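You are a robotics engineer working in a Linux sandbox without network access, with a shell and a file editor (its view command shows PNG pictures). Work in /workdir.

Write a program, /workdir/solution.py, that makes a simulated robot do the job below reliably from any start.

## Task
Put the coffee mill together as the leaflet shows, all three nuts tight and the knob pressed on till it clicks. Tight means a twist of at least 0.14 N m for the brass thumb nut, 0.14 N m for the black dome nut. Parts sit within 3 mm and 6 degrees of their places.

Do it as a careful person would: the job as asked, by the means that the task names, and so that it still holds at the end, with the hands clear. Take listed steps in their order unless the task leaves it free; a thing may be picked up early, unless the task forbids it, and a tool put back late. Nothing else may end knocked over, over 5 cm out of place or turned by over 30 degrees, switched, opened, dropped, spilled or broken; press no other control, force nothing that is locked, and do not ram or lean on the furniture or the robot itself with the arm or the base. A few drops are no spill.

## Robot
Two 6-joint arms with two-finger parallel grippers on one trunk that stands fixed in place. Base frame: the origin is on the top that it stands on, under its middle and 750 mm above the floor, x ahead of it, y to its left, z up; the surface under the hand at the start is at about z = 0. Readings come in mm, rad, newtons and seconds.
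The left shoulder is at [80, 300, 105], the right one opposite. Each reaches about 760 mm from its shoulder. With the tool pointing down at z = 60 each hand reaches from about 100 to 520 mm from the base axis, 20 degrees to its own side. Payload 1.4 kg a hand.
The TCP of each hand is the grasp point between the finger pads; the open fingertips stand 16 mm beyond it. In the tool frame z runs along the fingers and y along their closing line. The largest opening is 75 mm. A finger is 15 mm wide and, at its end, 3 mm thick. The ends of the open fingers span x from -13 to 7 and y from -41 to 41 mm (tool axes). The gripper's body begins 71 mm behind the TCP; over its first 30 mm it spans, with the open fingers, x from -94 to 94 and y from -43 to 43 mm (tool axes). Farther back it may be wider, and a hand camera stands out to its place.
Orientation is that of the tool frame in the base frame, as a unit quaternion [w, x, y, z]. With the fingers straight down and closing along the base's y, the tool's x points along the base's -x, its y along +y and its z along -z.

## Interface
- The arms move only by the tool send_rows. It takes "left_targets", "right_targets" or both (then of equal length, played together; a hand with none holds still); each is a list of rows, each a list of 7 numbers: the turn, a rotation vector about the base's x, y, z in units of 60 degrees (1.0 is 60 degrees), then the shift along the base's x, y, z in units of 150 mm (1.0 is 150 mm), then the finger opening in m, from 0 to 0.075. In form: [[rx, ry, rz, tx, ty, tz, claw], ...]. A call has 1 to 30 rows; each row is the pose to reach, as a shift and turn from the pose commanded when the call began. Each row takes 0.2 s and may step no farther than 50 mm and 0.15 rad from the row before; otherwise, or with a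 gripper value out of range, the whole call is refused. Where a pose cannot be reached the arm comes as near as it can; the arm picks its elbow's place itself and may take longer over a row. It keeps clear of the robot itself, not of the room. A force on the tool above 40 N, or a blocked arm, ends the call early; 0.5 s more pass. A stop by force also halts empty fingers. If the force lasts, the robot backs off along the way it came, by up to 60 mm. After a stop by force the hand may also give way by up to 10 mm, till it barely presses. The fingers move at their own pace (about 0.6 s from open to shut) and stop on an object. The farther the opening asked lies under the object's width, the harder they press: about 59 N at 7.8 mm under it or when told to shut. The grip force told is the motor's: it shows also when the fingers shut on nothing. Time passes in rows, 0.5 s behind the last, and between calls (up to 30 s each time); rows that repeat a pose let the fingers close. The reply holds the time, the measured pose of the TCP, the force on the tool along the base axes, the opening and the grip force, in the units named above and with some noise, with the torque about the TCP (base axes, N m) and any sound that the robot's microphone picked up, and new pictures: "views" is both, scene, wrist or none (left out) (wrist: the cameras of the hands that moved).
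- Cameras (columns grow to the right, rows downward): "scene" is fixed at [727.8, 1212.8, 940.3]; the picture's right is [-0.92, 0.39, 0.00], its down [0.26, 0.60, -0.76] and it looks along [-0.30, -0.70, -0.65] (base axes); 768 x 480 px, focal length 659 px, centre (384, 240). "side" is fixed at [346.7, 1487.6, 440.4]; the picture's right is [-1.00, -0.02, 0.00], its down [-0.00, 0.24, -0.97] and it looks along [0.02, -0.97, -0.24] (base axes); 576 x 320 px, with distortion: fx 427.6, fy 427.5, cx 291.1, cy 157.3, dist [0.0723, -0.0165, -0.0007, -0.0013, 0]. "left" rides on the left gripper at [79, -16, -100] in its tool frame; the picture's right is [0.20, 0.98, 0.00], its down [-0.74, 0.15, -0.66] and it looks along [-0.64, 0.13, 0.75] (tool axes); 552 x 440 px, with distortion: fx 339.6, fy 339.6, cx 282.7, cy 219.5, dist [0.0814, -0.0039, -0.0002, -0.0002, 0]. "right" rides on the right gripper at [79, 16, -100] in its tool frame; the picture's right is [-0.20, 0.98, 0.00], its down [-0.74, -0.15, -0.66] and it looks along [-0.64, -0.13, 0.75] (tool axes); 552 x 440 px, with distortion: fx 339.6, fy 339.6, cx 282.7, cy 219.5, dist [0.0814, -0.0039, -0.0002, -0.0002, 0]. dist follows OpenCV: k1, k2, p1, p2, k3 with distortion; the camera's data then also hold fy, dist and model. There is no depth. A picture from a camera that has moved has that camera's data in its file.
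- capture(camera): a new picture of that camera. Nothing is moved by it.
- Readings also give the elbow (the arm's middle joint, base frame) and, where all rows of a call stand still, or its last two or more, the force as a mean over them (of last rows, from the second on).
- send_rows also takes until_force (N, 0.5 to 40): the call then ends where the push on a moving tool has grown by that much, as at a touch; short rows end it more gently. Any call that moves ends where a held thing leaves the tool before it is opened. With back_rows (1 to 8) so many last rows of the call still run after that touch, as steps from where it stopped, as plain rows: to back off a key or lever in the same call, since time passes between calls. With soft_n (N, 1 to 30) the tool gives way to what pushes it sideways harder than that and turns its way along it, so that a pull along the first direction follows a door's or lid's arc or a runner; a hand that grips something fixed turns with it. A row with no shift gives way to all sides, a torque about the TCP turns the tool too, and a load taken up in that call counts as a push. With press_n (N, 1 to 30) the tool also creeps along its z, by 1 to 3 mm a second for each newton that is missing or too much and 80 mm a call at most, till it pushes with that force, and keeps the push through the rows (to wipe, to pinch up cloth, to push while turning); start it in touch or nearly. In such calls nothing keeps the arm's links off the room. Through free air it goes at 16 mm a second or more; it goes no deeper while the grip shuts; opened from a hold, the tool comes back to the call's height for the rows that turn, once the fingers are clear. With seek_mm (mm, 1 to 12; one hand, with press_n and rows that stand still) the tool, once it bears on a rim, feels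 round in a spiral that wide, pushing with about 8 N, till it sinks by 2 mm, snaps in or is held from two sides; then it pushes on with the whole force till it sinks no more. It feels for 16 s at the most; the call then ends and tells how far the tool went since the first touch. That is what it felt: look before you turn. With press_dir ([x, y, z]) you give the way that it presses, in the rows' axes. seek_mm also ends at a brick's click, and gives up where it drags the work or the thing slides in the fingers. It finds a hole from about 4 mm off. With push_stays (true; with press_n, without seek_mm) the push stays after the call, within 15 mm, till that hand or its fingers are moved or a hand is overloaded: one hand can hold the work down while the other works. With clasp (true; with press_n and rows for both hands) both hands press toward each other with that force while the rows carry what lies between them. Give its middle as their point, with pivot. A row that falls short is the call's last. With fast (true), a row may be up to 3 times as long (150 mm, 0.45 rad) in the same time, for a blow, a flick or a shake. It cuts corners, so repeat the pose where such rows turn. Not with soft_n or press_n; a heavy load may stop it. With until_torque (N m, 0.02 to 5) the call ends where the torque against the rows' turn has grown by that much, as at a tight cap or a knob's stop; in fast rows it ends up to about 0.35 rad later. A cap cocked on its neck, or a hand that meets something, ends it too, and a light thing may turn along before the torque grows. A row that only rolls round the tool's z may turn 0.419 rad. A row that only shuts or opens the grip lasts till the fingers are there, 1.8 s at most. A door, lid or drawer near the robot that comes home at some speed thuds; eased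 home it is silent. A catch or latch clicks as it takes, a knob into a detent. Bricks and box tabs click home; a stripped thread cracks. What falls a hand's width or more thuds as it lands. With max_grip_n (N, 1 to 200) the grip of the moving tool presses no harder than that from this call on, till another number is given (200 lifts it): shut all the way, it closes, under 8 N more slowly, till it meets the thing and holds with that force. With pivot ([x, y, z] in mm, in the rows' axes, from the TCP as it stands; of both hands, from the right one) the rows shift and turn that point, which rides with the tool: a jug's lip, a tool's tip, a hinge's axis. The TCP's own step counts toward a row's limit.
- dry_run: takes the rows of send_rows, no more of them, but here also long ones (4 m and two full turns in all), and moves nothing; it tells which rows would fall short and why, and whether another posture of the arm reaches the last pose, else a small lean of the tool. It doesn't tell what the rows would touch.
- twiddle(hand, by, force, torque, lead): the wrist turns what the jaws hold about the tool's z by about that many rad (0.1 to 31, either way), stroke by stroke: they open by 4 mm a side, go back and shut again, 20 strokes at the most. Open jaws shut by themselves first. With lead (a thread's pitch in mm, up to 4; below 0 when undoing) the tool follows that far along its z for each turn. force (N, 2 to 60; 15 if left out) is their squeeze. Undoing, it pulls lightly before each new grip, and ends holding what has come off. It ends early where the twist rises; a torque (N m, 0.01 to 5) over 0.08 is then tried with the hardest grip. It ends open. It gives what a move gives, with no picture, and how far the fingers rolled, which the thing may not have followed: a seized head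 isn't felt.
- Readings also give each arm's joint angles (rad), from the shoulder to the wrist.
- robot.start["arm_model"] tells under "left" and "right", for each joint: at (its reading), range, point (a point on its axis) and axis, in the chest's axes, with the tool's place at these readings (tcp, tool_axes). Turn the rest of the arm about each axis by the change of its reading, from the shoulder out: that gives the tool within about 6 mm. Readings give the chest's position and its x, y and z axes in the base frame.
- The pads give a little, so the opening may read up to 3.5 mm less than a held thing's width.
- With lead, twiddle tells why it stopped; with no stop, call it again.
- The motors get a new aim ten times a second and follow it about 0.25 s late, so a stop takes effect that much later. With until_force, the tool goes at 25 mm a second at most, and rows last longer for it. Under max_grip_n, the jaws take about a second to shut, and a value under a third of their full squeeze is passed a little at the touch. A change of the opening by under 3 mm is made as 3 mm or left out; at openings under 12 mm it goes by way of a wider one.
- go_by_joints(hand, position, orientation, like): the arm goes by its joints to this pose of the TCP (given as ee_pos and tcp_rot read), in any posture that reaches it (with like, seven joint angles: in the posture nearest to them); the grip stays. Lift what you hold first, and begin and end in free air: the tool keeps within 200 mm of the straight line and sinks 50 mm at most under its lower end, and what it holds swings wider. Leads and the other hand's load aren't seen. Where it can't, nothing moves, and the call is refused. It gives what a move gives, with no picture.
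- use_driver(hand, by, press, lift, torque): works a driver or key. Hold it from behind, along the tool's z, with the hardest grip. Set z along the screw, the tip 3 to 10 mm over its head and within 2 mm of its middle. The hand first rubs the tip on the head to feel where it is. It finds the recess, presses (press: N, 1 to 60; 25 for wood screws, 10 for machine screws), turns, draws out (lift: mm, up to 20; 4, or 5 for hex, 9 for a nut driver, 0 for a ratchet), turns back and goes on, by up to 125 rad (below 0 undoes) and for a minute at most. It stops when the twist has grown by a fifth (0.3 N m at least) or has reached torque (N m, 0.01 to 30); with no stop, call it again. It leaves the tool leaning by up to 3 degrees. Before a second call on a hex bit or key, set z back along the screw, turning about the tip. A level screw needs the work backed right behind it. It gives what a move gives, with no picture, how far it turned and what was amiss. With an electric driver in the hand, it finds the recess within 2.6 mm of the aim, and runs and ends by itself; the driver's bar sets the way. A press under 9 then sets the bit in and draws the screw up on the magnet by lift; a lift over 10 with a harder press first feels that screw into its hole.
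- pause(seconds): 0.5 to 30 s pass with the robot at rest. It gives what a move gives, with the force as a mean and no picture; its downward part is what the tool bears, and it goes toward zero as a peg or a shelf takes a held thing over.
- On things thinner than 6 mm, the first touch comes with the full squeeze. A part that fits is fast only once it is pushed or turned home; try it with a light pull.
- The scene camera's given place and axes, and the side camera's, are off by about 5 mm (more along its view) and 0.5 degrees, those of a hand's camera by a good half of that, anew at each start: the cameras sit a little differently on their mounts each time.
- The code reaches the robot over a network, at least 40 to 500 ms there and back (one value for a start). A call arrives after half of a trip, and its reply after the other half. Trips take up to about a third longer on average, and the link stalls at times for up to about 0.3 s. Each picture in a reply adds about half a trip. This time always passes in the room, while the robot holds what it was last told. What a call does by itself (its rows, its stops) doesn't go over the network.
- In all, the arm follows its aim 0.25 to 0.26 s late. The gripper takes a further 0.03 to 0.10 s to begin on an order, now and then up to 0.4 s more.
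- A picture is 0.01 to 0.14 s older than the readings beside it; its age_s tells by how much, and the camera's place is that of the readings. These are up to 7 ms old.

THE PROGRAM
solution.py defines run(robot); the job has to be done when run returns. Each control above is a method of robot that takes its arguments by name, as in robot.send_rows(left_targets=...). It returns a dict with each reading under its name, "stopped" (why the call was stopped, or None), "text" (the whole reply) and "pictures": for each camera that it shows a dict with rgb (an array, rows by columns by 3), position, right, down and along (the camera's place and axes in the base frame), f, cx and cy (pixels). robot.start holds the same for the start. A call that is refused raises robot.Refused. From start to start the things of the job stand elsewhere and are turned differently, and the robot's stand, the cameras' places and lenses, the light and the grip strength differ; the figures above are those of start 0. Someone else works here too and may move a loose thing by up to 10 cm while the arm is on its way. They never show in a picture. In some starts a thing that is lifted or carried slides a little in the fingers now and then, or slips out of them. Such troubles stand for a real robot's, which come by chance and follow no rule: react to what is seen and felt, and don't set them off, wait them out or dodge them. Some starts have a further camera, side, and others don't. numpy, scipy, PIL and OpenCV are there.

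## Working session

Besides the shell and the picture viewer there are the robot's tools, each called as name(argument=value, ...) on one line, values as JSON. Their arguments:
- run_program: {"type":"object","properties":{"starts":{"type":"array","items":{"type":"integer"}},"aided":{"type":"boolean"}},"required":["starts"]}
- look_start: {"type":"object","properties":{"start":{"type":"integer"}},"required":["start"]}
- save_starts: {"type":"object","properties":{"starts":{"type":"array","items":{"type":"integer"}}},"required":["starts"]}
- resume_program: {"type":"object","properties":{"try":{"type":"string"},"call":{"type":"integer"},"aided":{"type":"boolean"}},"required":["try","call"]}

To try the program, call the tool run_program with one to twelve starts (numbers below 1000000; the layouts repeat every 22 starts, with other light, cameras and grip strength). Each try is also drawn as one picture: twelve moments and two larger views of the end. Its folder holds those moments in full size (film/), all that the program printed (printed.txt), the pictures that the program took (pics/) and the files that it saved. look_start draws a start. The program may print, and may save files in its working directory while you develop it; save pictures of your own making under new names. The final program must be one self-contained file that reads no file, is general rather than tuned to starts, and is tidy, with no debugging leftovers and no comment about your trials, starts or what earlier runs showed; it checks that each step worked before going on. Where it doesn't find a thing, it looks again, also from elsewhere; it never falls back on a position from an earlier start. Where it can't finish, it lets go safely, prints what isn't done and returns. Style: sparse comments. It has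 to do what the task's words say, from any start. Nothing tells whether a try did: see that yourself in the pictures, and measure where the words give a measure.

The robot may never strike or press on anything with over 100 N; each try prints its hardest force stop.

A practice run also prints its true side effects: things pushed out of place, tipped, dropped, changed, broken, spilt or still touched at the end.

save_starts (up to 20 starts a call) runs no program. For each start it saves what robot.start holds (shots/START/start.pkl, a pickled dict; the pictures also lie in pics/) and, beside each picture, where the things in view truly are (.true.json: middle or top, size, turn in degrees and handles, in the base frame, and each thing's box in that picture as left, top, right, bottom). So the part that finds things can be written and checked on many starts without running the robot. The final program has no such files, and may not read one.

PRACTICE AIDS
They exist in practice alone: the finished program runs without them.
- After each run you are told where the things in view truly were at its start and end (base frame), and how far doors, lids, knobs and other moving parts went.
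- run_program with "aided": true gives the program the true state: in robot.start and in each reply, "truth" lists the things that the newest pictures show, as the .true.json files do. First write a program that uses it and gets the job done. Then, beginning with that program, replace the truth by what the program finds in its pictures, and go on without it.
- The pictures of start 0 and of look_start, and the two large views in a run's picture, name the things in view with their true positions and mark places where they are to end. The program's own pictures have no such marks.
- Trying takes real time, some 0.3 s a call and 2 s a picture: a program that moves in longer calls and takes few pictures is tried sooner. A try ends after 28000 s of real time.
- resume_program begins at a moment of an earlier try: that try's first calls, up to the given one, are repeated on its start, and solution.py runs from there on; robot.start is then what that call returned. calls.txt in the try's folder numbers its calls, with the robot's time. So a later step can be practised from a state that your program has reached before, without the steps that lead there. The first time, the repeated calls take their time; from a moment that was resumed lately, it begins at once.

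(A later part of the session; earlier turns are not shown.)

```bash
cd /workdir && cat src/60_world.py
```

```text
# ---------------------------------------------------------------- the table and what is on it

SEEN = 0.56
ON_TABLE = spread((3, 3, 0.1), (0.1, 0.1, 3))
SKIN = finger_skin()
MAST = 52.0
MAST_LINE = vec(0, 0, 70), vec(-162, 0, 540)
GAZES = [rx(0.29) @ ry(aside) for aside in (0, 0.22, -0.22, 0.42, -0.42)]
MIDWAY = vec(0, -0.18, 1.5, 1.33, 0, 0)


def about(point, cov):
    A = adjoint(pose(point))
    return A @ cov @ A.T


class Thing:
    """A part, or the easel. Its pose counts from its parent: an arm, another thing or the table (None)."""

    def __init__(self, belief, name, solid):
        self.belief, self.name, self.kind, self.solid = belief, name, name.split()[0], solid
        self.node, self.parent, self.known, self.done = belief.add(ON_TABLE), None, False, False
        self.slack, self.hint, self.fast = ON_TABLE, None, False
        self.height = solid.hi[2] + 14 * (name == "spindle")
        self.skin = solid.P[np.unique(np.round(solid.P / 6), axis=0, return_index=True)[1]]

    def tool(self):
        return self.node.value() if self.parent is None else self.parent.tool() @ self.node.value()

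    @property
    def T(self):
        return self.node.T if self.parent is None else self.parent.T @ self.node.T

    @property
    def middle(self):
        return apply(self.T, self.solid.middle)

    @property
    def top(self):
        return apply(self.T, self.solid.hull)[:, 2].max()

    def hang(self, parent, slack):
        U = self.tool()
        self.belief.assign(self.node, U if parent is None else parent.tool().inverse() @ U)
        self.parent, self.slack = parent, slack

    def put(self, T, cov, parent=None, slack=ON_TABLE):
        self.belief.reset(self.node, T, cov)
        self.parent, self.slack, self.known = parent, slack, True

    def lay(self, T, mm):
        """Note that it lies on the table about as T has it."""
        stance = max(self.solid.stances, key=lambda R: R[2, 2] * T[2, 2] + norm(R[2, :2]) * norm(T[2, :2]))
        if abs(stance[2, 2]) < 0.99:
            yaw = bearing(T[:3, 2])
        else:
            yaw = bearing(T[:3, 1]) - PI / 2
        T = self.solid.resting(*apply(T, self.solid.middle)[:2], rz(yaw) @ stance)
        self.put(T, self.solid.sliding(T, mm, 4), None, self.solid.sliding(T, 3, 4))
        self.done = False

    def lose(self, near):
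        self.hang(None, ON_TABLE)
        self.known, self.hint = False, near

    @property
    def root(self):
        return self.parent.root if isinstance(self.parent, Thing) else self

    def on(self, other):
        return self is other or isinstance(self.parent, Thing) and self.parent.on(other)


def balls(arm, q, width):
    """Middles and radii of balls that cover an arm; the hand's come first, and their number."""
    frames = arm.frames(q, True)
    y, half = -17.0 * arm.side, max(32.0, width / 2 + 8)
    hand = [(a, b, -79, 19) for a in (-78, -55, -32, -10) for b in np.linspace(-half, half, 5)]
    hand += [(87, y, -107, 21), (50, y, -112, 10), (15, y, -118, 10), (-44, 0, -118, 32), (-44, 0, -160, 32)]
    fingers = [np.c_[(SKIN + (0, width / 2, 0)) * (1, s, 1), np.zeros(len(SKIN))] for s in (1, -1)]
    hand = np.vstack(fingers + [hand])
    shoulder, elbow, wrist = (frames[k][:3, 3] for k in (1, 2, 3))
    P = np.vstack([apply(frames[6] @ arm.wander.T, hand[:, :3]), apply(frames[4], [(45, 0, 0), (70, 0, 0), (0, 0, 38)]),
                   np.linspace(wrist, elbow, 6), np.linspace(elbow, shoulder, 6)[1:4]])
    return P, np.r_[hand[:, 3], 33, 33, 33, 38, [42] * 8], len(hand) + 2


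def outer_balls(arm, q, width):
    P, r, _ = balls(arm, q, width)
    some = (r > 0) | (np.arange(len(r)) % 5 == 0)
    return np.vstack([np.c_[P[some], np.maximum(r[some], 5)], [*arm.base[:3, 3], 60]])


def apart(a, b):
    return (cdist(a[:, :3], b[:, :3]) - a[:, 3:] - b[:, 3]).min()


def segment_distance(P, a, b):
    t = np.clip((P - a) @ (b - a) / ((b - a) @ (b - a)), 0, 1)
    return np.linalg.norm(P - a - t[:, None] * (b - a), axis=1)


def explore(arm, ends, free, rng):
    """Grow random trees of postures from both ends till they meet. Gives the way after the first end, or None."""
    trees = [[(q, [q])] for q in ends]

    def grow(tree, goal, most):
        q, way = min(tree, key=lambda node: norm((node[0] - goal) * LEVER))
        new = q + (goal - q) * min(1.0, most / (norm((goal - q) * LEVER) + 1e-6))
        if arm.leeway(new) > min(0.02, arm.leeway(q)) and free(q, new):
            tree.append((new, way + [new]))
            return True
        return False

    for n in range(900):
        tree, other = trees[n % 2], trees[1 - n % 2]
        goal = RAISED + (ends[0] + (ends[1] - ends[0]) * rng.random()) * (1, 0, 0, 0, 0, 1)
        goal = (goal if n % 6 < 4 else ends[n % 2]) + rng.normal(size=6) * 130 / LEVER
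        if grow(tree, goal, rng.uniform(30, 130)) and grow(other, tree[-1][0], np.inf):
            way = trees[0][-1][1] + trees[1][-1][1][-2::-1]
            for k in range(len(way) - 2, 0, -1):
                if norm((way[k + 1] - way[k - 1]) * LEVER) < 260 and free(way[k - 1], way[k + 1]):
                    del way[k]
            return way[1:]
    return None


class World:
    def __init__(self, robot):
        self.robot, self.belief, self.solids = robot, Belief(), kit()
        self.left, self.right = self.arms = [Arm(robot, name, self.belief) for name in ("left", "right")]
        names = ["easel", "body", "drawer", "hopper", "lid", "block", "spindle", "crank", "ring", "wheel", "knob",
                 "dome", "nut 1", "nut 2"]
        self.things = {name: Thing(self.belief, name, self.solids[name.split()[0]]) for name in names}
        self.scene = self.belief.add(spread((4, 4, 8), 0.5), Picture(robot.start["pictures"]["scene"]).given)
        self.fingers = [Solid([finger(s)], 2) for s in (1, -1)]
        self.slide = Solid([box(*SLIDE)], 8, 4)
        self.jaws = Solid([finger(1, OPEN), finger(-1, OPEN)], 1)
        self.jaws.keep_edges(self.jaws.P[:, 2] > np.where(self.jaws.P[:, 0] > 0, -48, -40))
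        self.rng, self.table = np.random.default_rng(1), None

    def __getitem__(self, name):
        return self.things[name]

    def other(self, arm):
        return self.right if arm is self.left else self.left

    # ------------------------------------------------------------ room to move

    def obstacles(self, arm=None, skip=()):
        return [(t.solid, t.T) for t in self.things.values()
                if t.known and t not in skip and (arm is None or t.parent is not arm)]

    def floor(self):
        """The height up to which things may stand that haven't been found."""
        lost = [t for t in self.things.values() if not t.known and t.name != "easel"]
        riders = [t.top for t in self.things.values() if t.known and any(t.on(other) for other in lost)]
        return max([t.height for t in lost] + riders, default=0.0)

    def rooms(self, arm, path, width, load=None, obstacles=None, floor=None, alone=False):
        """For each posture, the least gap between the arm, with a load (thing, pose in the tool), and all else."""
        points, own, post = [], [], arm.base[:3, 3]
        for q in path:
            P, r, hand = balls(arm, q, width)
            if load:
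                extra = apply(arm.place(q) @ load[1], load[0].skin)
                P, r, hand = np.vstack([extra, P]), np.r_[np.zeros(len(extra)), r], hand + len(extra)
            own.append((np.minimum(segment_distance(P[:hand], post * (1, 1, 0), post) - 66,
                                   segment_distance(P[:hand], post, P[-4]) - 48) - r[:hand]).min())
            points.append(P)
        P, r = np.vstack(points), np.tile(r, len(path))
        gap = np.minimum(np.hypot(P[:, 0], P[:, 1]), segment_distance(P, *MAST_LINE)) - MAST
        gap = np.minimum(gap, P[:, 2] - (self.floor() if floor is None else floor))
        if self.table is not None:
            gap = np.minimum(gap, np.maximum(170 - self.beyond_table(P), P[:, 2] - 135))
        other = self.other(arm)
        Q = outer_balls(other, other.rest if alone else other.q, other.width)
        near = np.all((P > Q[:, :3].min(0) - 150) & (P < Q[:, :3].max(0) + 150), 1)
        if near.any():
            gap[near] = np.minimum(gap[near], (cdist(P[near], Q[:, :3]) - Q[:, 3]).min(1) - 10)
        for solid, T in self.obstacles(arm) if obstacles is None else obstacles:
            near = np.linalg.norm(P - apply(T, solid.middle), axis=1) - r < solid.radius + 40
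            if near.any():
                gap[near] = np.minimum(gap[near], solid.distance(apply(inv(T), P[near])))
        return np.minimum((gap - r).reshape(len(path), -1).min(1), own)

    def mark_table(self):
        """Take as the free table only what lies between the things that have been seen on it."""
        P = [apply(t.T, t.solid.hull)[:, :2] for t in self.things.values() if t.known]
        P += [circle(40, 8, *self.left.base[:2, 3]), circle(40)]
        self.table = ConvexHull(np.vstack(P + ([] if self.table is None else [self.table.points[self.table.vertices]])))

    def beyond_table(self, P):
        return (P[..., :2] @ self.table.equations[:, :2].T + self.table.equations[:, 2]).max(-1)

    def room(self, *arguments, **options):
        return self.rooms(*arguments, **options).min()

    def carried(self, arm):
        return arm.held and (arm.held, arm.held.node.T)

    def route(self, arm, goal, roam=False):
        """Joint values to pass on the way to a goal; where the way is long, above all that is loose."""
        width, load, obstacles = max(arm.width, arm.opening), self.carried(arm), self.obstacles(arm)
        tops = [t.top for t in self.things.values() if t.known and not (t.done or t is arm.held or t.name == "easel")]
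        height = np.clip(max(tops, default=0) + 16, 60, 135) if load else 135
        ends = np.array([arm.q, goal])
        have = self.rooms(arm, ends, width, load, obstacles) - 1.5

        def free(a, b):
            path = np.linspace(a, b, 2 + int(norm((b - a) * LEVER) / 18))
            need = np.minimum((have + slope * cdist(path * LEVER, ends * LEVER)).min(1), most)
            return np.all(self.rooms(arm, path, width, load, obstacles) > need)

        def raised(q):
            low, high = (v + q * (1, 0, 0, 0, 0, 1) for v in (MIDWAY, RAISED))
            return [q + (low - q) * t for t in (0, 0.1, 0.2, 0.3, 0.45, 0.7)] + list(np.linspace(low, high, 4))

        def aloft(q):
            T = arm.place(q)
            P = apply(T, [(0, 0, TIP), (87, 0, -107)])
            lowest = apply(T @ load[1], load[0].skin)[:, 2].min() if load else np.inf
            return min(P[0, 2], P[1, 2] - 21, lowest) > height

        for slope, most in ((0.08, 20), (0.03, 12), (0, 5)):
            if norm((goal - arm.q) * LEVER) < 160 and free(arm.q, goal):
                return [goal]
            options = [[v for v in raised(q) if not roam and aloft(v) and free(q, v)] for q in ends]
            for (_, a), (_, b) in sorted(itertools.product(*map(enumerate, options)), key=lambda p: p[0][0] + p[1][0]):
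                if free(a, b):
                    return [a, b, goal]
            way = explore(arm, ends, free, self.rng)
            if way:
                return way
        raise Stuck(f"no free way for the {arm.name} arm")

    def travel(self, arm, goal, alone=True):
        """Take the arm to joint values; the other arm first makes way unless both are at work."""
        if goal is None:
            raise Stuck(f"the {arm.name} hand cannot reach")
        if alone:
            self.park(self.other(arm))
        for attempt in range(4):
            way = self.route(arm, goal, attempt > 1)
            whole = arm.follow([b for a, b in zip([arm.q] + way, way[:-1]) if norm(b - a) > 0.01] + [goal])
            if whole or norm((goal - arm.q) * LEVER) < 25:
                return
        raise Stuck(f"the {arm.name} arm is held up")

    def park(self, arm):
        if norm((arm.q - arm.rest) * LEVER) > 30:
            self.travel(arm, arm.rest, False)

    def open(self, arm, opening):
        """Set the empty fingers, once they are clear of everything."""
        for attempt in range(3):
            if min(self.room(arm, [arm.q], width) for width in np.linspace(arm.width, opening, 4)) > 5:
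                break
            if attempt < 2:
                self.rise(arm, 25)
            else:
                self.park(arm)
        arm.jaws(opening)

    def rise(self, arm, height):
        """Lift the hand straight up, or as nearly so as the arm allows."""
        for way in (UP, unit(UP - arm.T[:3, 2]), -arm.T[:3, 2]):
            for share in (1, 0.7):
                path = arm.straight(arm.T, shifted(arm.T, way * height * share), 9, 2)
                if path:
                    arm.follow(path, 10)
                    return

    def attach(self, arm, thing, point):
        """Note that the fingers have shut on a point of a thing, which centres and squares it."""
        thing.hang(arm, about(point, spread(1.2, 2.5)))
        arm.held, arm.held_width = thing, arm.width
        T = thing.node.T
        at_point = inv(T) @ pose(apply(T, point))
        A = adjoint(at_point)
        self.belief.loosen(thing.node, A @ spread((0.4, 2, 0.3), (1.5, 0.5, 2)) @ A.T)
        U, axis = thing.node.value() @ at_point, T[:3, 2]
        square = pose(U.T[:3, 3] * (1, 0, 1), rot(np.cross(axis, unit(axis * (1, 0, 1)))))
        self.belief.tell(U, square, (FREE, 0.3, FREE), (1.0 if abs(axis[1]) < 0.2 else FREE, FREE, FREE))

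    def spin(self, yaw):
        """Note that the spindle has been turned so that the crank points about this way."""
        node = self["spindle"].node
        node.T = node.T @ flat(0, 0, yaw - yaw_of(self["crank"].T))
        self.belief.loosen(node, spread(0.0, (0, 0, 10)))

    # ------------------------------------------------------------ looking

    def hands(self, camera, arm=None):
        """The grippers' parts as (solid, pose in the camera's axes, margin)."""
        found = []
        for a in self.arms:
            grow, tool = (0.6 if a is arm else 12), inv(camera) @ a.T
            found += [(f, tool @ pose((0, s * a.width / 2, 0)), grow) for f, s in zip(self.fingers, (1, -1))]
            found.append((self.slide, tool, grow))
        return found

    def screens(self, camera, arm=None, skip=None):
        """All that may hide a thing."""
        return self.hands(camera, arm) + [(t.solid, inv(camera) @ t.T, -0.3 if t.parent or skip and skip.parent else 1.0)
                                          for t in self.things.values() if t.known and t is not skip]

    def measure(self, pic, camera, thing, arm=None, slack=None, need=SEEN):
        """Refine a thing's pose, and the camera's, on one picture. Gives the fit, or None."""
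        slack = thing.slack if slack is None else slack
        U = camera().inverse() @ thing.tool()
        fit = locate(pic, thing.solid, U.T, self.belief.spread(U) + slack, self.screens(camera().T, arm, thing),
                     self.rng)
        if fit is None or fit.score < need * thing.solid.crisp:
            return None
        info, pull = fit.blunted()
        fit.moved = self.belief.surprise(U, fit.T, info, pull) > 18
        if fit.moved:
            self.belief.loosen(thing.node, slack)
        self.belief.update(U, fit.T, info, pull)
        return fit

    def snap(self, arm):
        return Picture(self.robot.capture(camera=arm.name)["pictures"][arm.name])

    def sight(self, pic, arm, thing):
        """Measure a thing; where it isn't as expected, allow for a greater shift."""
        return (self.measure(pic, arm.camera, thing, arm) or
                self.measure(pic, arm.camera, thing, arm, 16 * thing.slack, SEEN + 0.08))

    def look(self, arm, *things, keen=()):
        """Take a picture and refine what the hand holds, then the given things, large ones first."""
        pic, things = self.snap(arm), sorted({*things, *keen} - {arm.held}, key=lambda t: (-t.solid.radius, t.name))
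        fits = {arm.held: self.sight(pic, arm, arm.held)} if arm.held else {}
        for t in things:
            if t.known:
                fits[t] = self.sight(pic, arm, t) if t in keen else self.measure(pic, arm.camera, t, arm)
        return fits

    def near(self, point):
        return [t for t in self.things.values() if t.known and t.name != "easel" and not (t.done and t.name == "ring")
                and norm((t.middle - point) * (1, 1, 0.5)) < 130 + t.solid.radius]

    def watch(self, arm, part=None, surely=False):
        """Look at what the hand holds and, with a part given, at all that is joined to that."""
        root = part and part.root
        joined = [t for t in self.things.values() if t.on(root) and not (t.name == "ring" and self["hopper"].done)]
        fits = self.look(arm, *joined, keen=[part] * surely)
        if surely and not any(fits.get(t) for t in joined) and not self.check(arm, root):
            raise Stuck(f"the {root.name} is not where it was")

    def check(self, arm, thing):
        """Whether a thing is about where it was thought to be; if not, it counts as lost."""
        if self.look(arm, *self.near(thing.middle), keen=[thing]).get(thing):
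            return True
        back, toward = arm.q, unit((thing.middle - arm.base[:3, 3]) * (1, 1, 0))
        for side in (0.7, -0.7):
            q = self.vantage(arm, thing.middle, rz(side) @ toward - 1.2 * UP, 130 + thing.solid.radius, [thing])
            if q is not None:
                self.travel(arm, q, False)
                if self.look(arm, *self.near(thing.middle), keen=[thing]).get(thing):
                    self.travel(arm, back, False)
                    return True
        if thing.parent is self["block"]:
            thing.parent.lose(thing.parent.middle)
        thing.lose(thing.middle)
        return False

    def vantage(self, arm, point, wish, far=190.0, skip=()):
        """A posture from which the hand camera sees a point, looking as nearly along `wish` as it can."""
        n, noise = 30000, self.rng.normal
        ways = unit(unit(wish) + noise(size=(n, 3)) * self.rng.uniform(0, 0.7, (n, 1)))
        sides, times = unit(np.cross(ways, noise(size=(n, 3)))), 1 + np.abs(noise(0, 0.8, n))
        C = np.tile(np.eye(4), (n, 1, 1))
        C[:, :3] = np.stack([sides, np.cross(ways, sides), ways, point - ways * far * times[:, None]], 2)
        gaze = np.arange(n) % len(GAZES)
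        T = C @ np.array([inv(arm.mount.T @ pose(R=R)) for R in GAZES])[gaze]
        cost = np.arccos(np.minimum(ways @ unit(wish), 1)) + 0.5 * times + 0.4 * T[:, 2, 2] + 0.2 * ((gaze + 1) // 2)
        cost += 0.15 * arm.strain(arm.backward(T))
        obstacles, load, blinds = self.obstacles(arm), self.carried(arm), self.obstacles(arm, skip)
        cramped = np.linalg.norm(np.stack([C, T])[..., :2, 3] - arm.base[:2, 3], axis=2).min(0) < 110
        cost[cramped | (ways[:, 2] > -0.35) | (T[:, 2, 3] < self.floor() + 25)] = np.inf
        for k in np.argsort(cost)[:min(250, np.isfinite(cost).sum())]:
            if not any(solid.hides(apply(inv(at), [point]), apply(inv(at), C[k, :3, 3]))[0] for solid, at in blinds):
                q = arm.solve(T[k], 0.05)
                if q is not None and self.room(arm, [q], max(arm.width, arm.opening), load, obstacles) > 14:
                    return q
        return None

    def wake(self, arm):
        """Correct the hand camera's place by the outline of the open fingers, and lift the hand."""
        U, pic = arm.mount.value().inverse(), Picture(self.robot.start["pictures"][arm.name])
        fit = locate(pic, self.jaws, U.T, self.belief.spread(U) + spread(0.3, 0.1), (), self.rng)
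        if fit and fit.score > 0.6:
            self.belief.update(U, fit.T, *fit.blunted())
        arm.anchor(arm.q)
        arm.follow([arm.q + (0, -0.15, -0.09, 0, 0, 0), RAISED + arm.q * (1, 0, 0, 0, 0, 0)])
```

```bash
cd /workdir && cat src/10_geom.py src/20_solids.py src/25_parts.py
```

```text
"""Assemble the coffee mill: find the parts by their outlines, then fit them in the leaflet's order."""
import itertools
import math

import cv2
import numpy as np
from scipy import ndimage
from scipy.optimize import least_squares
from scipy.spatial import ConvexHull
from scipy.spatial.distance import cdist
from scipy.spatial.transform import Rotation

# ---------------------------------------------------------------- geometry (mm, rad)

PI = math.pi
DEG = PI / 180
UP = np.array([0.0, 0.0, 1.0])


def vec(*v):
    return np.array(v, float)


def norm(v):
    return math.sqrt(np.dot(v, v))


def unit(v):
    return v / (np.linalg.norm(v, axis=-1, keepdims=True) + 1e-12)


def wrap(a, period=2 * PI):
    return (a + period / 2) % period - period / 2


def skew(v):
    return np.array([[0, -v[2], v[1]], [v[2], 0, -v[0]], [-v[1], v[0], 0.0]])


def rot(w):
    a = norm(w)
    if a < 1e-9:
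        return np.eye(3) + skew(w)
    k = skew(np.asarray(w) / a)
    return np.eye(3) + math.sin(a) * k + (1 - math.cos(a)) * k @ k


def rotvec(R):
    v = vec(R[2, 1] - R[1, 2], R[0, 2] - R[2, 0], R[1, 0] - R[0, 1]) / 2
    s, c = norm(v), (R[0, 0] + R[1, 1] + R[2, 2] - 1) / 2
    if c < -0.99:
        return Rotation.from_matrix(R[:3, :3]).as_rotvec()
    return v if s < 1e-9 else v * (math.atan2(s, c) / s)


def rx(a):
    c, s = math.cos(a), math.sin(a)
    return np.array([[1, 0, 0], [0, c, -s], [0, s, c]])


def ry(a):
    c, s = math.cos(a), math.sin(a)
    return np.array([[c, 0, s], [0, 1, 0], [-s, 0, c]])


def rz(a):
    c, s = math.cos(a), math.sin(a)
    return np.array([[c, -s, 0], [s, c, 0], [0, 0, 1]])


def pose(p=(0, 0, 0), R=None):
    T = np.eye(4)
    T[:3, 3] = p
    if R is not None:
        T[:3, :3] = R
    return T


def flat(x, y, yaw=0.0, z=0.0):
    return pose((x, y, z), rz(yaw))


def inv(T):
    return pose(-T[:3, :3].T @ T[:3, 3], T[:3, :3].T)


def apply(T, P):
    return np.asarray(P, float) @ T[:3, :3].T + T[:3, 3]


def shifted(T, d):
    return pose(T[:3, 3] + d, T[:3, :3])


def lifted(T, height):
    T = np.array(T)
    T[..., 2, 3] += height
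    return T


def turned(T, w, about):
    R = rot(w)
    return pose(about + R @ (T[:3, 3] - about), R @ T[:3, :3])


def step(T, d):
    """T moved by the twist d = (shift, turn), given in its own axes."""
    return T @ pose(d[:3], rot(d[3:]))


def twist(A, B):
    """The twist that takes pose A to pose B."""
    R = A[:3, :3].T
    return np.concatenate([R @ (B[:3, 3] - A[:3, 3]), rotvec(R @ B[:3, :3])])


def adjoint(T):
    A = np.zeros((6, 6))
    A[:3, :3] = A[3:, 3:] = T[:3, :3]
    A[:3, 3:] = skew(T[:3, 3]) @ T[:3, :3]
    return A


def yaw_of(T):
    return math.atan2(T[1, 0] - T[0, 1], T[0, 0] + T[1, 1])


def bearing(v):
    return math.atan2(v[1], v[0])


def tilt_of(T):
    return math.acos(min(1.0, max(-1.0, T[2, 2])))


def spread(mm, deg):
    return np.diag(np.concatenate([np.broadcast_to(mm, 3), np.broadcast_to(deg, 3) * DEG]) ** 2)


# ---------------------------------------------------------------- solids

def polygon_distance(poly, Q):
    d2, inside = np.full(len(Q), np.inf), np.zeros(len(Q), bool)
    for a, b in zip(poly, np.roll(poly, -1, 0)):
        e, w = b - a, Q - a
        t = np.clip(w @ e / (e @ e + 1e-12), 0, 1)
        d2 = np.minimum(d2, (w[:, 0] - t * e[0]) ** 2 + (w[:, 1] - t * e[1]) ** 2)
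        if e[1]:
            inside ^= ((a[1] > Q[:, 1]) != (b[1] > Q[:, 1])) & (w[:, 0] < w[:, 1] * e[0] / e[1])
    return np.sqrt(d2) * np.where(inside, -1, 1)


def circle(r, n=24, x=0.0, y=0.0, phase=0.0):
    a = phase + np.arange(n) * 2 * PI / n
    return np.stack([x + r * np.cos(a), y + r * np.sin(a)], 1)


def rounded(hx, hy, r, n=4):
    return np.array([(sx * (hx - r) + r * math.cos(a), sy * (hy - r) + r * math.sin(a))
                     for k, (sx, sy) in enumerate([(1, 1), (-1, 1), (-1, -1), (1, -1)])
                     for a in np.linspace(k * PI / 2, (k + 1) * PI / 2, n + 1)])


class Piece:
    """A stack of rings: a prism or a turned form, added to a solid or cut from it."""

    def __init__(self, rings, distance, cut, frame):
        self.rings, self.local_distance, self.cut = rings, distance, cut
        self.frame = np.eye(4) if frame is None else frame

    def distance(self, P):
        return self.local_distance(apply(inv(self.frame), P))

    def edges(self):
        """Rows of: start, end and the normals of the two faces that meet there."""
        A = self.rings
        B = np.roll(A, -1, 1)
        N = unit(np.cross(B[:-1] - A[1:], B[1:] - A[:-1]))
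        cap = np.broadcast_to(UP, (1,) + N.shape[1:])
        around = np.stack([A, B, np.concatenate([-cap, N]), np.concatenate([N, cap])], 2)
        along = np.stack([A[:-1], A[1:], np.roll(N, 1, 1), N], 2)
        E = np.concatenate([around.reshape(-1, 4, 3), along.reshape(-1, 4, 3)]) @ self.frame[:3, :3].T
        E[:, :2] += self.frame[:3, 3]
        return E


def prism(poly, z0, z1, cut=False, frame=None):
    poly = np.asarray(poly, float)

    def distance(P):
        a, b = polygon_distance(poly, P[:, :2]), np.maximum(z0 - P[:, 2], P[:, 2] - z1)
        return np.minimum(np.maximum(a, b), 0) + np.hypot(np.maximum(a, 0), np.maximum(b, 0))
    return Piece(np.array([np.c_[poly, np.full(len(poly), z)] for z in (z0, z1)]), distance, cut, frame)


def box(x0, x1, y0, y1, z0, z1, cut=False, frame=None):
    return prism([(x0, y0), (x1, y0), (x1, y1), (x0, y1)], z0, z1, cut, frame)


def lathe(profile, cut=False, frame=None, n=40):
    profile = np.asarray(profile, float)
    section = np.vstack([profile, profile[::-1] * [-1, 1]])
    rings = np.array([np.c_[circle(r, n), np.full(n, z)] for r, z in profile])
    return Piece(rings, lambda P: polygon_distance(section, np.c_[np.hypot(P[:, 0], P[:, 1]), P[:, 2]]), cut, frame)


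def loft(sections, cut=False, frame=None):
    """Rectangles (x0, x1, y0, y1, z), joined in the order of their z."""
    rings = np.array([[(x0, y0, z), (x1, y0, z), (x1, y1, z), (x0, y1, z)] for x0, x1, y0, y1, z in sections], float)
    x0, x1, y0, y1, z = np.array(sections, float).T
    front, side = (np.vstack([np.c_[b, z], np.c_[a, z][::-1]]) for a, b in ((x0, x1), (y0, y1)))
    return Piece(rings, lambda P: np.maximum(polygon_distance(front, P[:, ::2]), polygon_distance(side, P[:, 1:])),
                 cut, frame)


def rod(r, z0, z1, cut=False, frame=None, n=24):
    return lathe([(r, z0), (r, z1)], cut, frame, n)


class Solid:
    """Pieces combined in order, with points along its edges and a table of distances to it."""

    def __init__(self, pieces, spacing=1.2, cell=1.0, turns=1, crisp=1.0, tilts=(0,)):
        self.pieces, self.cell, self.turns, self.crisp = pieces, cell, turns, crisp
        self.stances = [ry(tilt * DEG) for tilt in tilts]
        corners = np.vstack([apply(p.frame, p.rings.reshape(-1, 3)) for p in pieces if not p.cut])
        self.lo, self.hi = corners.min(0), corners.max(0)
        self.middle = (self.lo + self.hi) / 2
        self.radius = np.linalg.norm(corners - self.middle, axis=1).max()
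        self.hull = corners[ConvexHull(corners).vertices]
        E = np.vstack([p.edges() for p in pieces])
        length = np.linalg.norm(E[:, 1] - E[:, 0], axis=1)
        count = np.ceil(length / spacing).astype(int)
        row = np.repeat(np.arange(len(E)), count)
        t = np.concatenate([(np.arange(n) + 0.5) / n for n in count if n])
        P = E[row, 0] + (E[row, 1] - E[row, 0]) * t[:, None]
        T, N1, N2 = unit(E[row, 1] - E[row, 0]), E[row, 2], E[row, 3]
        a, b = self.facing(P, T, N1), self.facing(P, T, N2)
        keep, N1, N2 = a * b != 0, N1 * a[:, None], N2 * b[:, None]
        self.source = row[keep], t[keep]
        self.P, self.T, self.N1, self.N2 = P[keep], T[keep], N1[keep], N2[keep]
        self.length = (length / np.maximum(count, 1))[row[keep]]
        self.sharp = np.sum(self.N1 * self.N2, 1) < math.cos(38 * DEG)
        self.shell, self.table = np.vstack([self.hull, self.P[::10]]), None

    def attitudes(self, stance):
        """All the ways it can lie in a stance, 10 degrees apart."""
        span = 360 if abs(stance[2, 2]) < 0.99 else 360 // (self.turns or 36)
        return [rz(yaw * DEG) @ stance for yaw in range(0, span, 10)]

    def resting(self, x, y, R):
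        """The pose in which it lies on the table with its middle over (x, y)."""
        return pose((*(vec(x, y) - R[:2] @ self.middle), -(self.hull @ R[2]).min()), R)

    def sliding(self, T, mm, deg):
        """The covariance for having slid and turned on the table."""
        A = adjoint(inv(T) @ pose(apply(T, self.middle)))
        return A @ spread((mm, mm, 0.1), (0.1, 0.1, deg)) @ A.T

    def keep_edges(self, keep):
        self.P, self.T, self.N1, self.N2, self.length, self.sharp = (
            a[keep] for a in (self.P, self.T, self.N1, self.N2, self.length, self.sharp))

    def exact(self, P):
        d = np.full(len(P), np.inf)
        for p in self.pieces:
            d = np.maximum(d, -p.distance(P)) if p.cut else np.minimum(d, p.distance(P))
        return d

    def facing(self, P, T, N):
        """+1 or -1 where a face with normal N or -N ends at the edge point, else 0."""
        S = np.cross(T, N)
        return np.sign(sum(k * (self.exact(P + 0.6 * s * S - 0.2 * k * N) < 0) for s in (1, -1) for k in (1, -1)))

    def distance(self, P):
        if self.table is None:
            self.origin = self.lo - 6
            axes = [np.arange(a, b + 6 + self.cell, self.cell) for a, b in zip(self.origin, self.hi)]
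            grid = np.stack(np.meshgrid(*axes, indexing="ij"), -1)
            self.table = self.exact(grid.reshape(-1, 3)).reshape(grid.shape[:3]).astype(np.float32)
        at = (P - self.origin) / self.cell
        near = np.clip(at, 0, np.array(self.table.shape) - 1)
        d = ndimage.map_coordinates(self.table, near.T, order=1)
        return np.where(d > 0, np.hypot(d, np.linalg.norm(at - near, axis=1) * self.cell), d)

    def hides(self, P, eye, grow=-0.3):
        """Which of the points P are hidden from the eye by this solid (all in its own axes)."""
        way = eye - P
        far = np.linalg.norm(way, axis=1)
        way = way / far[:, None]
        with np.errstate(divide="ignore", invalid="ignore"):
            a, b = (self.lo - 1 - max(grow, 0) - P) / way, (self.hi + 1 + max(grow, 0) - P) / way
        s = np.maximum(np.minimum(a, b).max(1), 0.0)
        end = np.minimum(np.maximum(a, b).min(1), far)
        hidden, live = np.zeros(len(P), bool), np.flatnonzero(s < end)
        while len(live):
            d = self.distance(P[live] + way[live] * s[live, None]) - grow
            hidden[live[d < 0]] = True
            s[live] += np.maximum(d, self.cell * 0.8)
            live = live[(d >= 0) & (s[live] < end[live])]
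        return hidden

    def outline(self, eye):
        """Indices of the edge points that show from the eye, and whether each bounds a face."""
        way = unit(eye - self.P)
        a, b = np.sum(way * self.N1, 1), np.sum(way * self.N2, 1)
        rim = (a > 0) != (b > 0)
        k = np.flatnonzero(rim | (self.sharp & (a > 0) & (b > 0)))
        k = k[~self.hides(self.P[k], eye)]
        return k, rim[k]


# ---------------------------------------------------------------- the kit, each part upright with its foot at z = 0

STUD = 51.3
STUD_TOP = 93.0
PLATE = 76.0
POCKET = 62.0
FRONT = -65.0
SILL = 9.5
EAR = 4.5
CRANK = 85.0
SPINDLE_TOP = 105.0
FORWARD = pose(R=rx(PI / 2))
DIAGONAL = flat(0, 0, PI / 4)
BOARD = pose((0, -95, 0), rx(60 * DEG))


def kit():
    studs = [flat(s * STUD, s * STUD) for s in (1, -1)]
    body = [prism(rounded(65.1, 65.1, 8.1), POCKET, PLATE), box(-65, 65, FRONT, 65, SILL, 54.2),
            prism(rounded(68.1, 68.1, 4.7, 2), 54.2, POCKET), box(-69.9, 69.9, FRONT, 69.9, 0, SILL),
            box(-46.2, 46.2, FRONT, 46, SILL, 54.2, True), prism(circle(21.9, 16), POCKET, PLATE, True),
            box(-27.6, 27.6, -4.85, 4.85, POCKET, PLATE, True), rod(4.5, 54.2, POCKET, True),
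            box(7.5, 16.8, -9.1, 9.1, 54.2, POCKET, True), box(-16.8, -7.5, -9.1, 9.1, 54.2, POCKET, True)]
    body += [rod(2.7, PLATE, STUD_TOP, frame=at) for at in studs]
    drawer = [box(-44.45, 44.45, 0, 107.35, 0, 35.6), box(-39.6, 39.6, 0, 102.45, 4.2, 35.6, True),
              box(-51.75, 51.75, -7.9, 0, 0, 41.5),
              lathe([(4, 7.9), (4, 19.1), (8.8, 21.1), (8.8, 26.3), (5.5, 28.6)], frame=pose((0, 0, 21.3)) @ FORWARD)]
    ring = [rod(20.85, 0, 21.7, n=40), box(-26.5, 26.5, -4.1, 4.1, 0, 11.5), lathe([(13.4, 0), (16.3, 21.7)], True)]
    spindle = [rod(4, -8, 0), lathe([(12.1, 0), (12.4, 5.9), (6.5, 20.4)]), rod(4.92, 20.4, 84),
               box(-3.35, 3.35, -3.35, 3.35, 84, 92.4), rod(2.75, 92.4, SPINDLE_TOP)]
    block = [prism(rounded(35, 35, 6, 3), 0, 14)]
    ear = [(30, -14.2)] + [(72.55 + 12.1 * math.sin(a), -12.1 * math.cos(a)) for a in np.linspace(0, PI, 7)] + [(30, 14.2)]
    hopper = [rod(33.7, 0, EAR, n=20), prism(np.vstack([ear, np.negative(ear)]), 0, EAR, frame=DIAGONAL),
              lathe([(27, EAR), (27, 12.2), (40.1, 35.9), (40.1, 45.8)]), rod(22, 0, 10.3, True),
              lathe([(17.1, 10.3), (37, 35.9), (37, 45.8)], True), box(-37.8, 37.8, -2.1, 2.1, 37.7, 45.8),
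              rod(9.4, 36.5, 45.8), rod(5.7, 36.5, 45.8, True)]
    hopper += [rod(3.9, 0, EAR, True, at) for at in studs]
    nut = [rod(6.8, 0, 5), rod(10.6, 5, 14.7), rod(3.7, 0, 14.7, True)]
    lid = [lathe([(41.1, 0), (41.1, 2.7), (14.95, 5.4), (14.95, 13.6)]), rod(5.2, 0, 13.6, True)]
    wheel = [rod(19.45, 0, 9.6, n=40), rod(5.6, 0, 9.6, True)]
    crank = [rod(11.75, 0, 7.4, n=14), rod(8.9, 0, 7.4, frame=flat(CRANK, 0), n=14), box(0, CRANK, -7, 7, 0, 7.4),
             rod(2.95, 7.4, 23.2, frame=flat(CRANK, 0)), box(-4, 4, -4, 4, 0, 7.4, True)]
    dome = [lathe([(10.75, 0), (10.75, 12.3), (9, 16.4), (5.1, 19.2), (0.5, 20)])]
    knob = [lathe([(9.9, 0), (9.9, 18.4), (14.4, 26.7), (13.9, 31.5), (12.6, 34.4), (6.9, 38.4), (0.5, 40)]),
            rod(3.5, 0, 16, True)]
    easel = Solid([prism([(-95, 0), (56.5, 262.5), (96.5, 0)], -212, 212, frame=pose(R=np.eye(3)[[2, 0, 1]]))], 6, 6)
    easel.keep_edges(np.minimum(easel.N1[:, 1], easel.N2[:, 1]) < -0.5)
    return {"body": Solid(body, 2, 1.5), "drawer": Solid(drawer, 2, 1.5), "ring": Solid(ring, turns=2),
            "spindle": Solid(spindle, 1, 0.8, turns=4, crisp=0.8, tilts=(95.3,)),
            "block": Solid(block, 2, 1.5, turns=4), "hopper": Solid(hopper, 1.6, 1.2, turns=2),
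            "nut": Solid(nut, 1, 0.8, turns=0, crisp=0.8, tilts=(0, 52.8, 90, 180)), "lid": Solid(lid, turns=0),
            "wheel": Solid(wheel, turns=0, crisp=0.7), "crank": Solid(crank), "easel": easel,
            "dome": Solid(dome, 1, 0.8, turns=0, tilts=(0, 90)), "knob": Solid(knob, turns=0, tilts=(80.4, 0))}


# ---------------------------------------------------------------- the gripper, in tool axes

TIP = 15.0
PAD = vec(-1.5, 0, 11)
OPEN = 75.0
FINGER = [(-75, 5.6, 3.95, 23, -64), (-63.5, 5.7, 3.05, 22.9, -48.7), (-30.8, 5.8, 0.95, 7.25, -11.2),
          (-5.4, 5.9, -0.5, 2.6, 14.7)]
SLIDE = (-94, 6, -48, 48, -95, -62)


def finger(side, width=0.0):
    sections = [(x0, x1, *sorted((side * y0, side * y1)), z) for x0, x1, y0, y1, z in FINGER]
    return loft(sections, frame=pose((0, side * width / 2, 0)))


def finger_skin():
    x0, x1, y0, y1, z = np.array(FINGER).T
    points = []
    for level in (14.7, 12, 8, 4, 0, -5, -11, -18, -26, -35, -45, -55):
        a, b, c, d = (np.interp(level, z, v) for v in (x0, x1, y0, y1))
        points += [(x, y, level) for x in np.linspace(a, b, 4 if level > 5 else 6) for y in (c, d)]
    return np.array(points)
```

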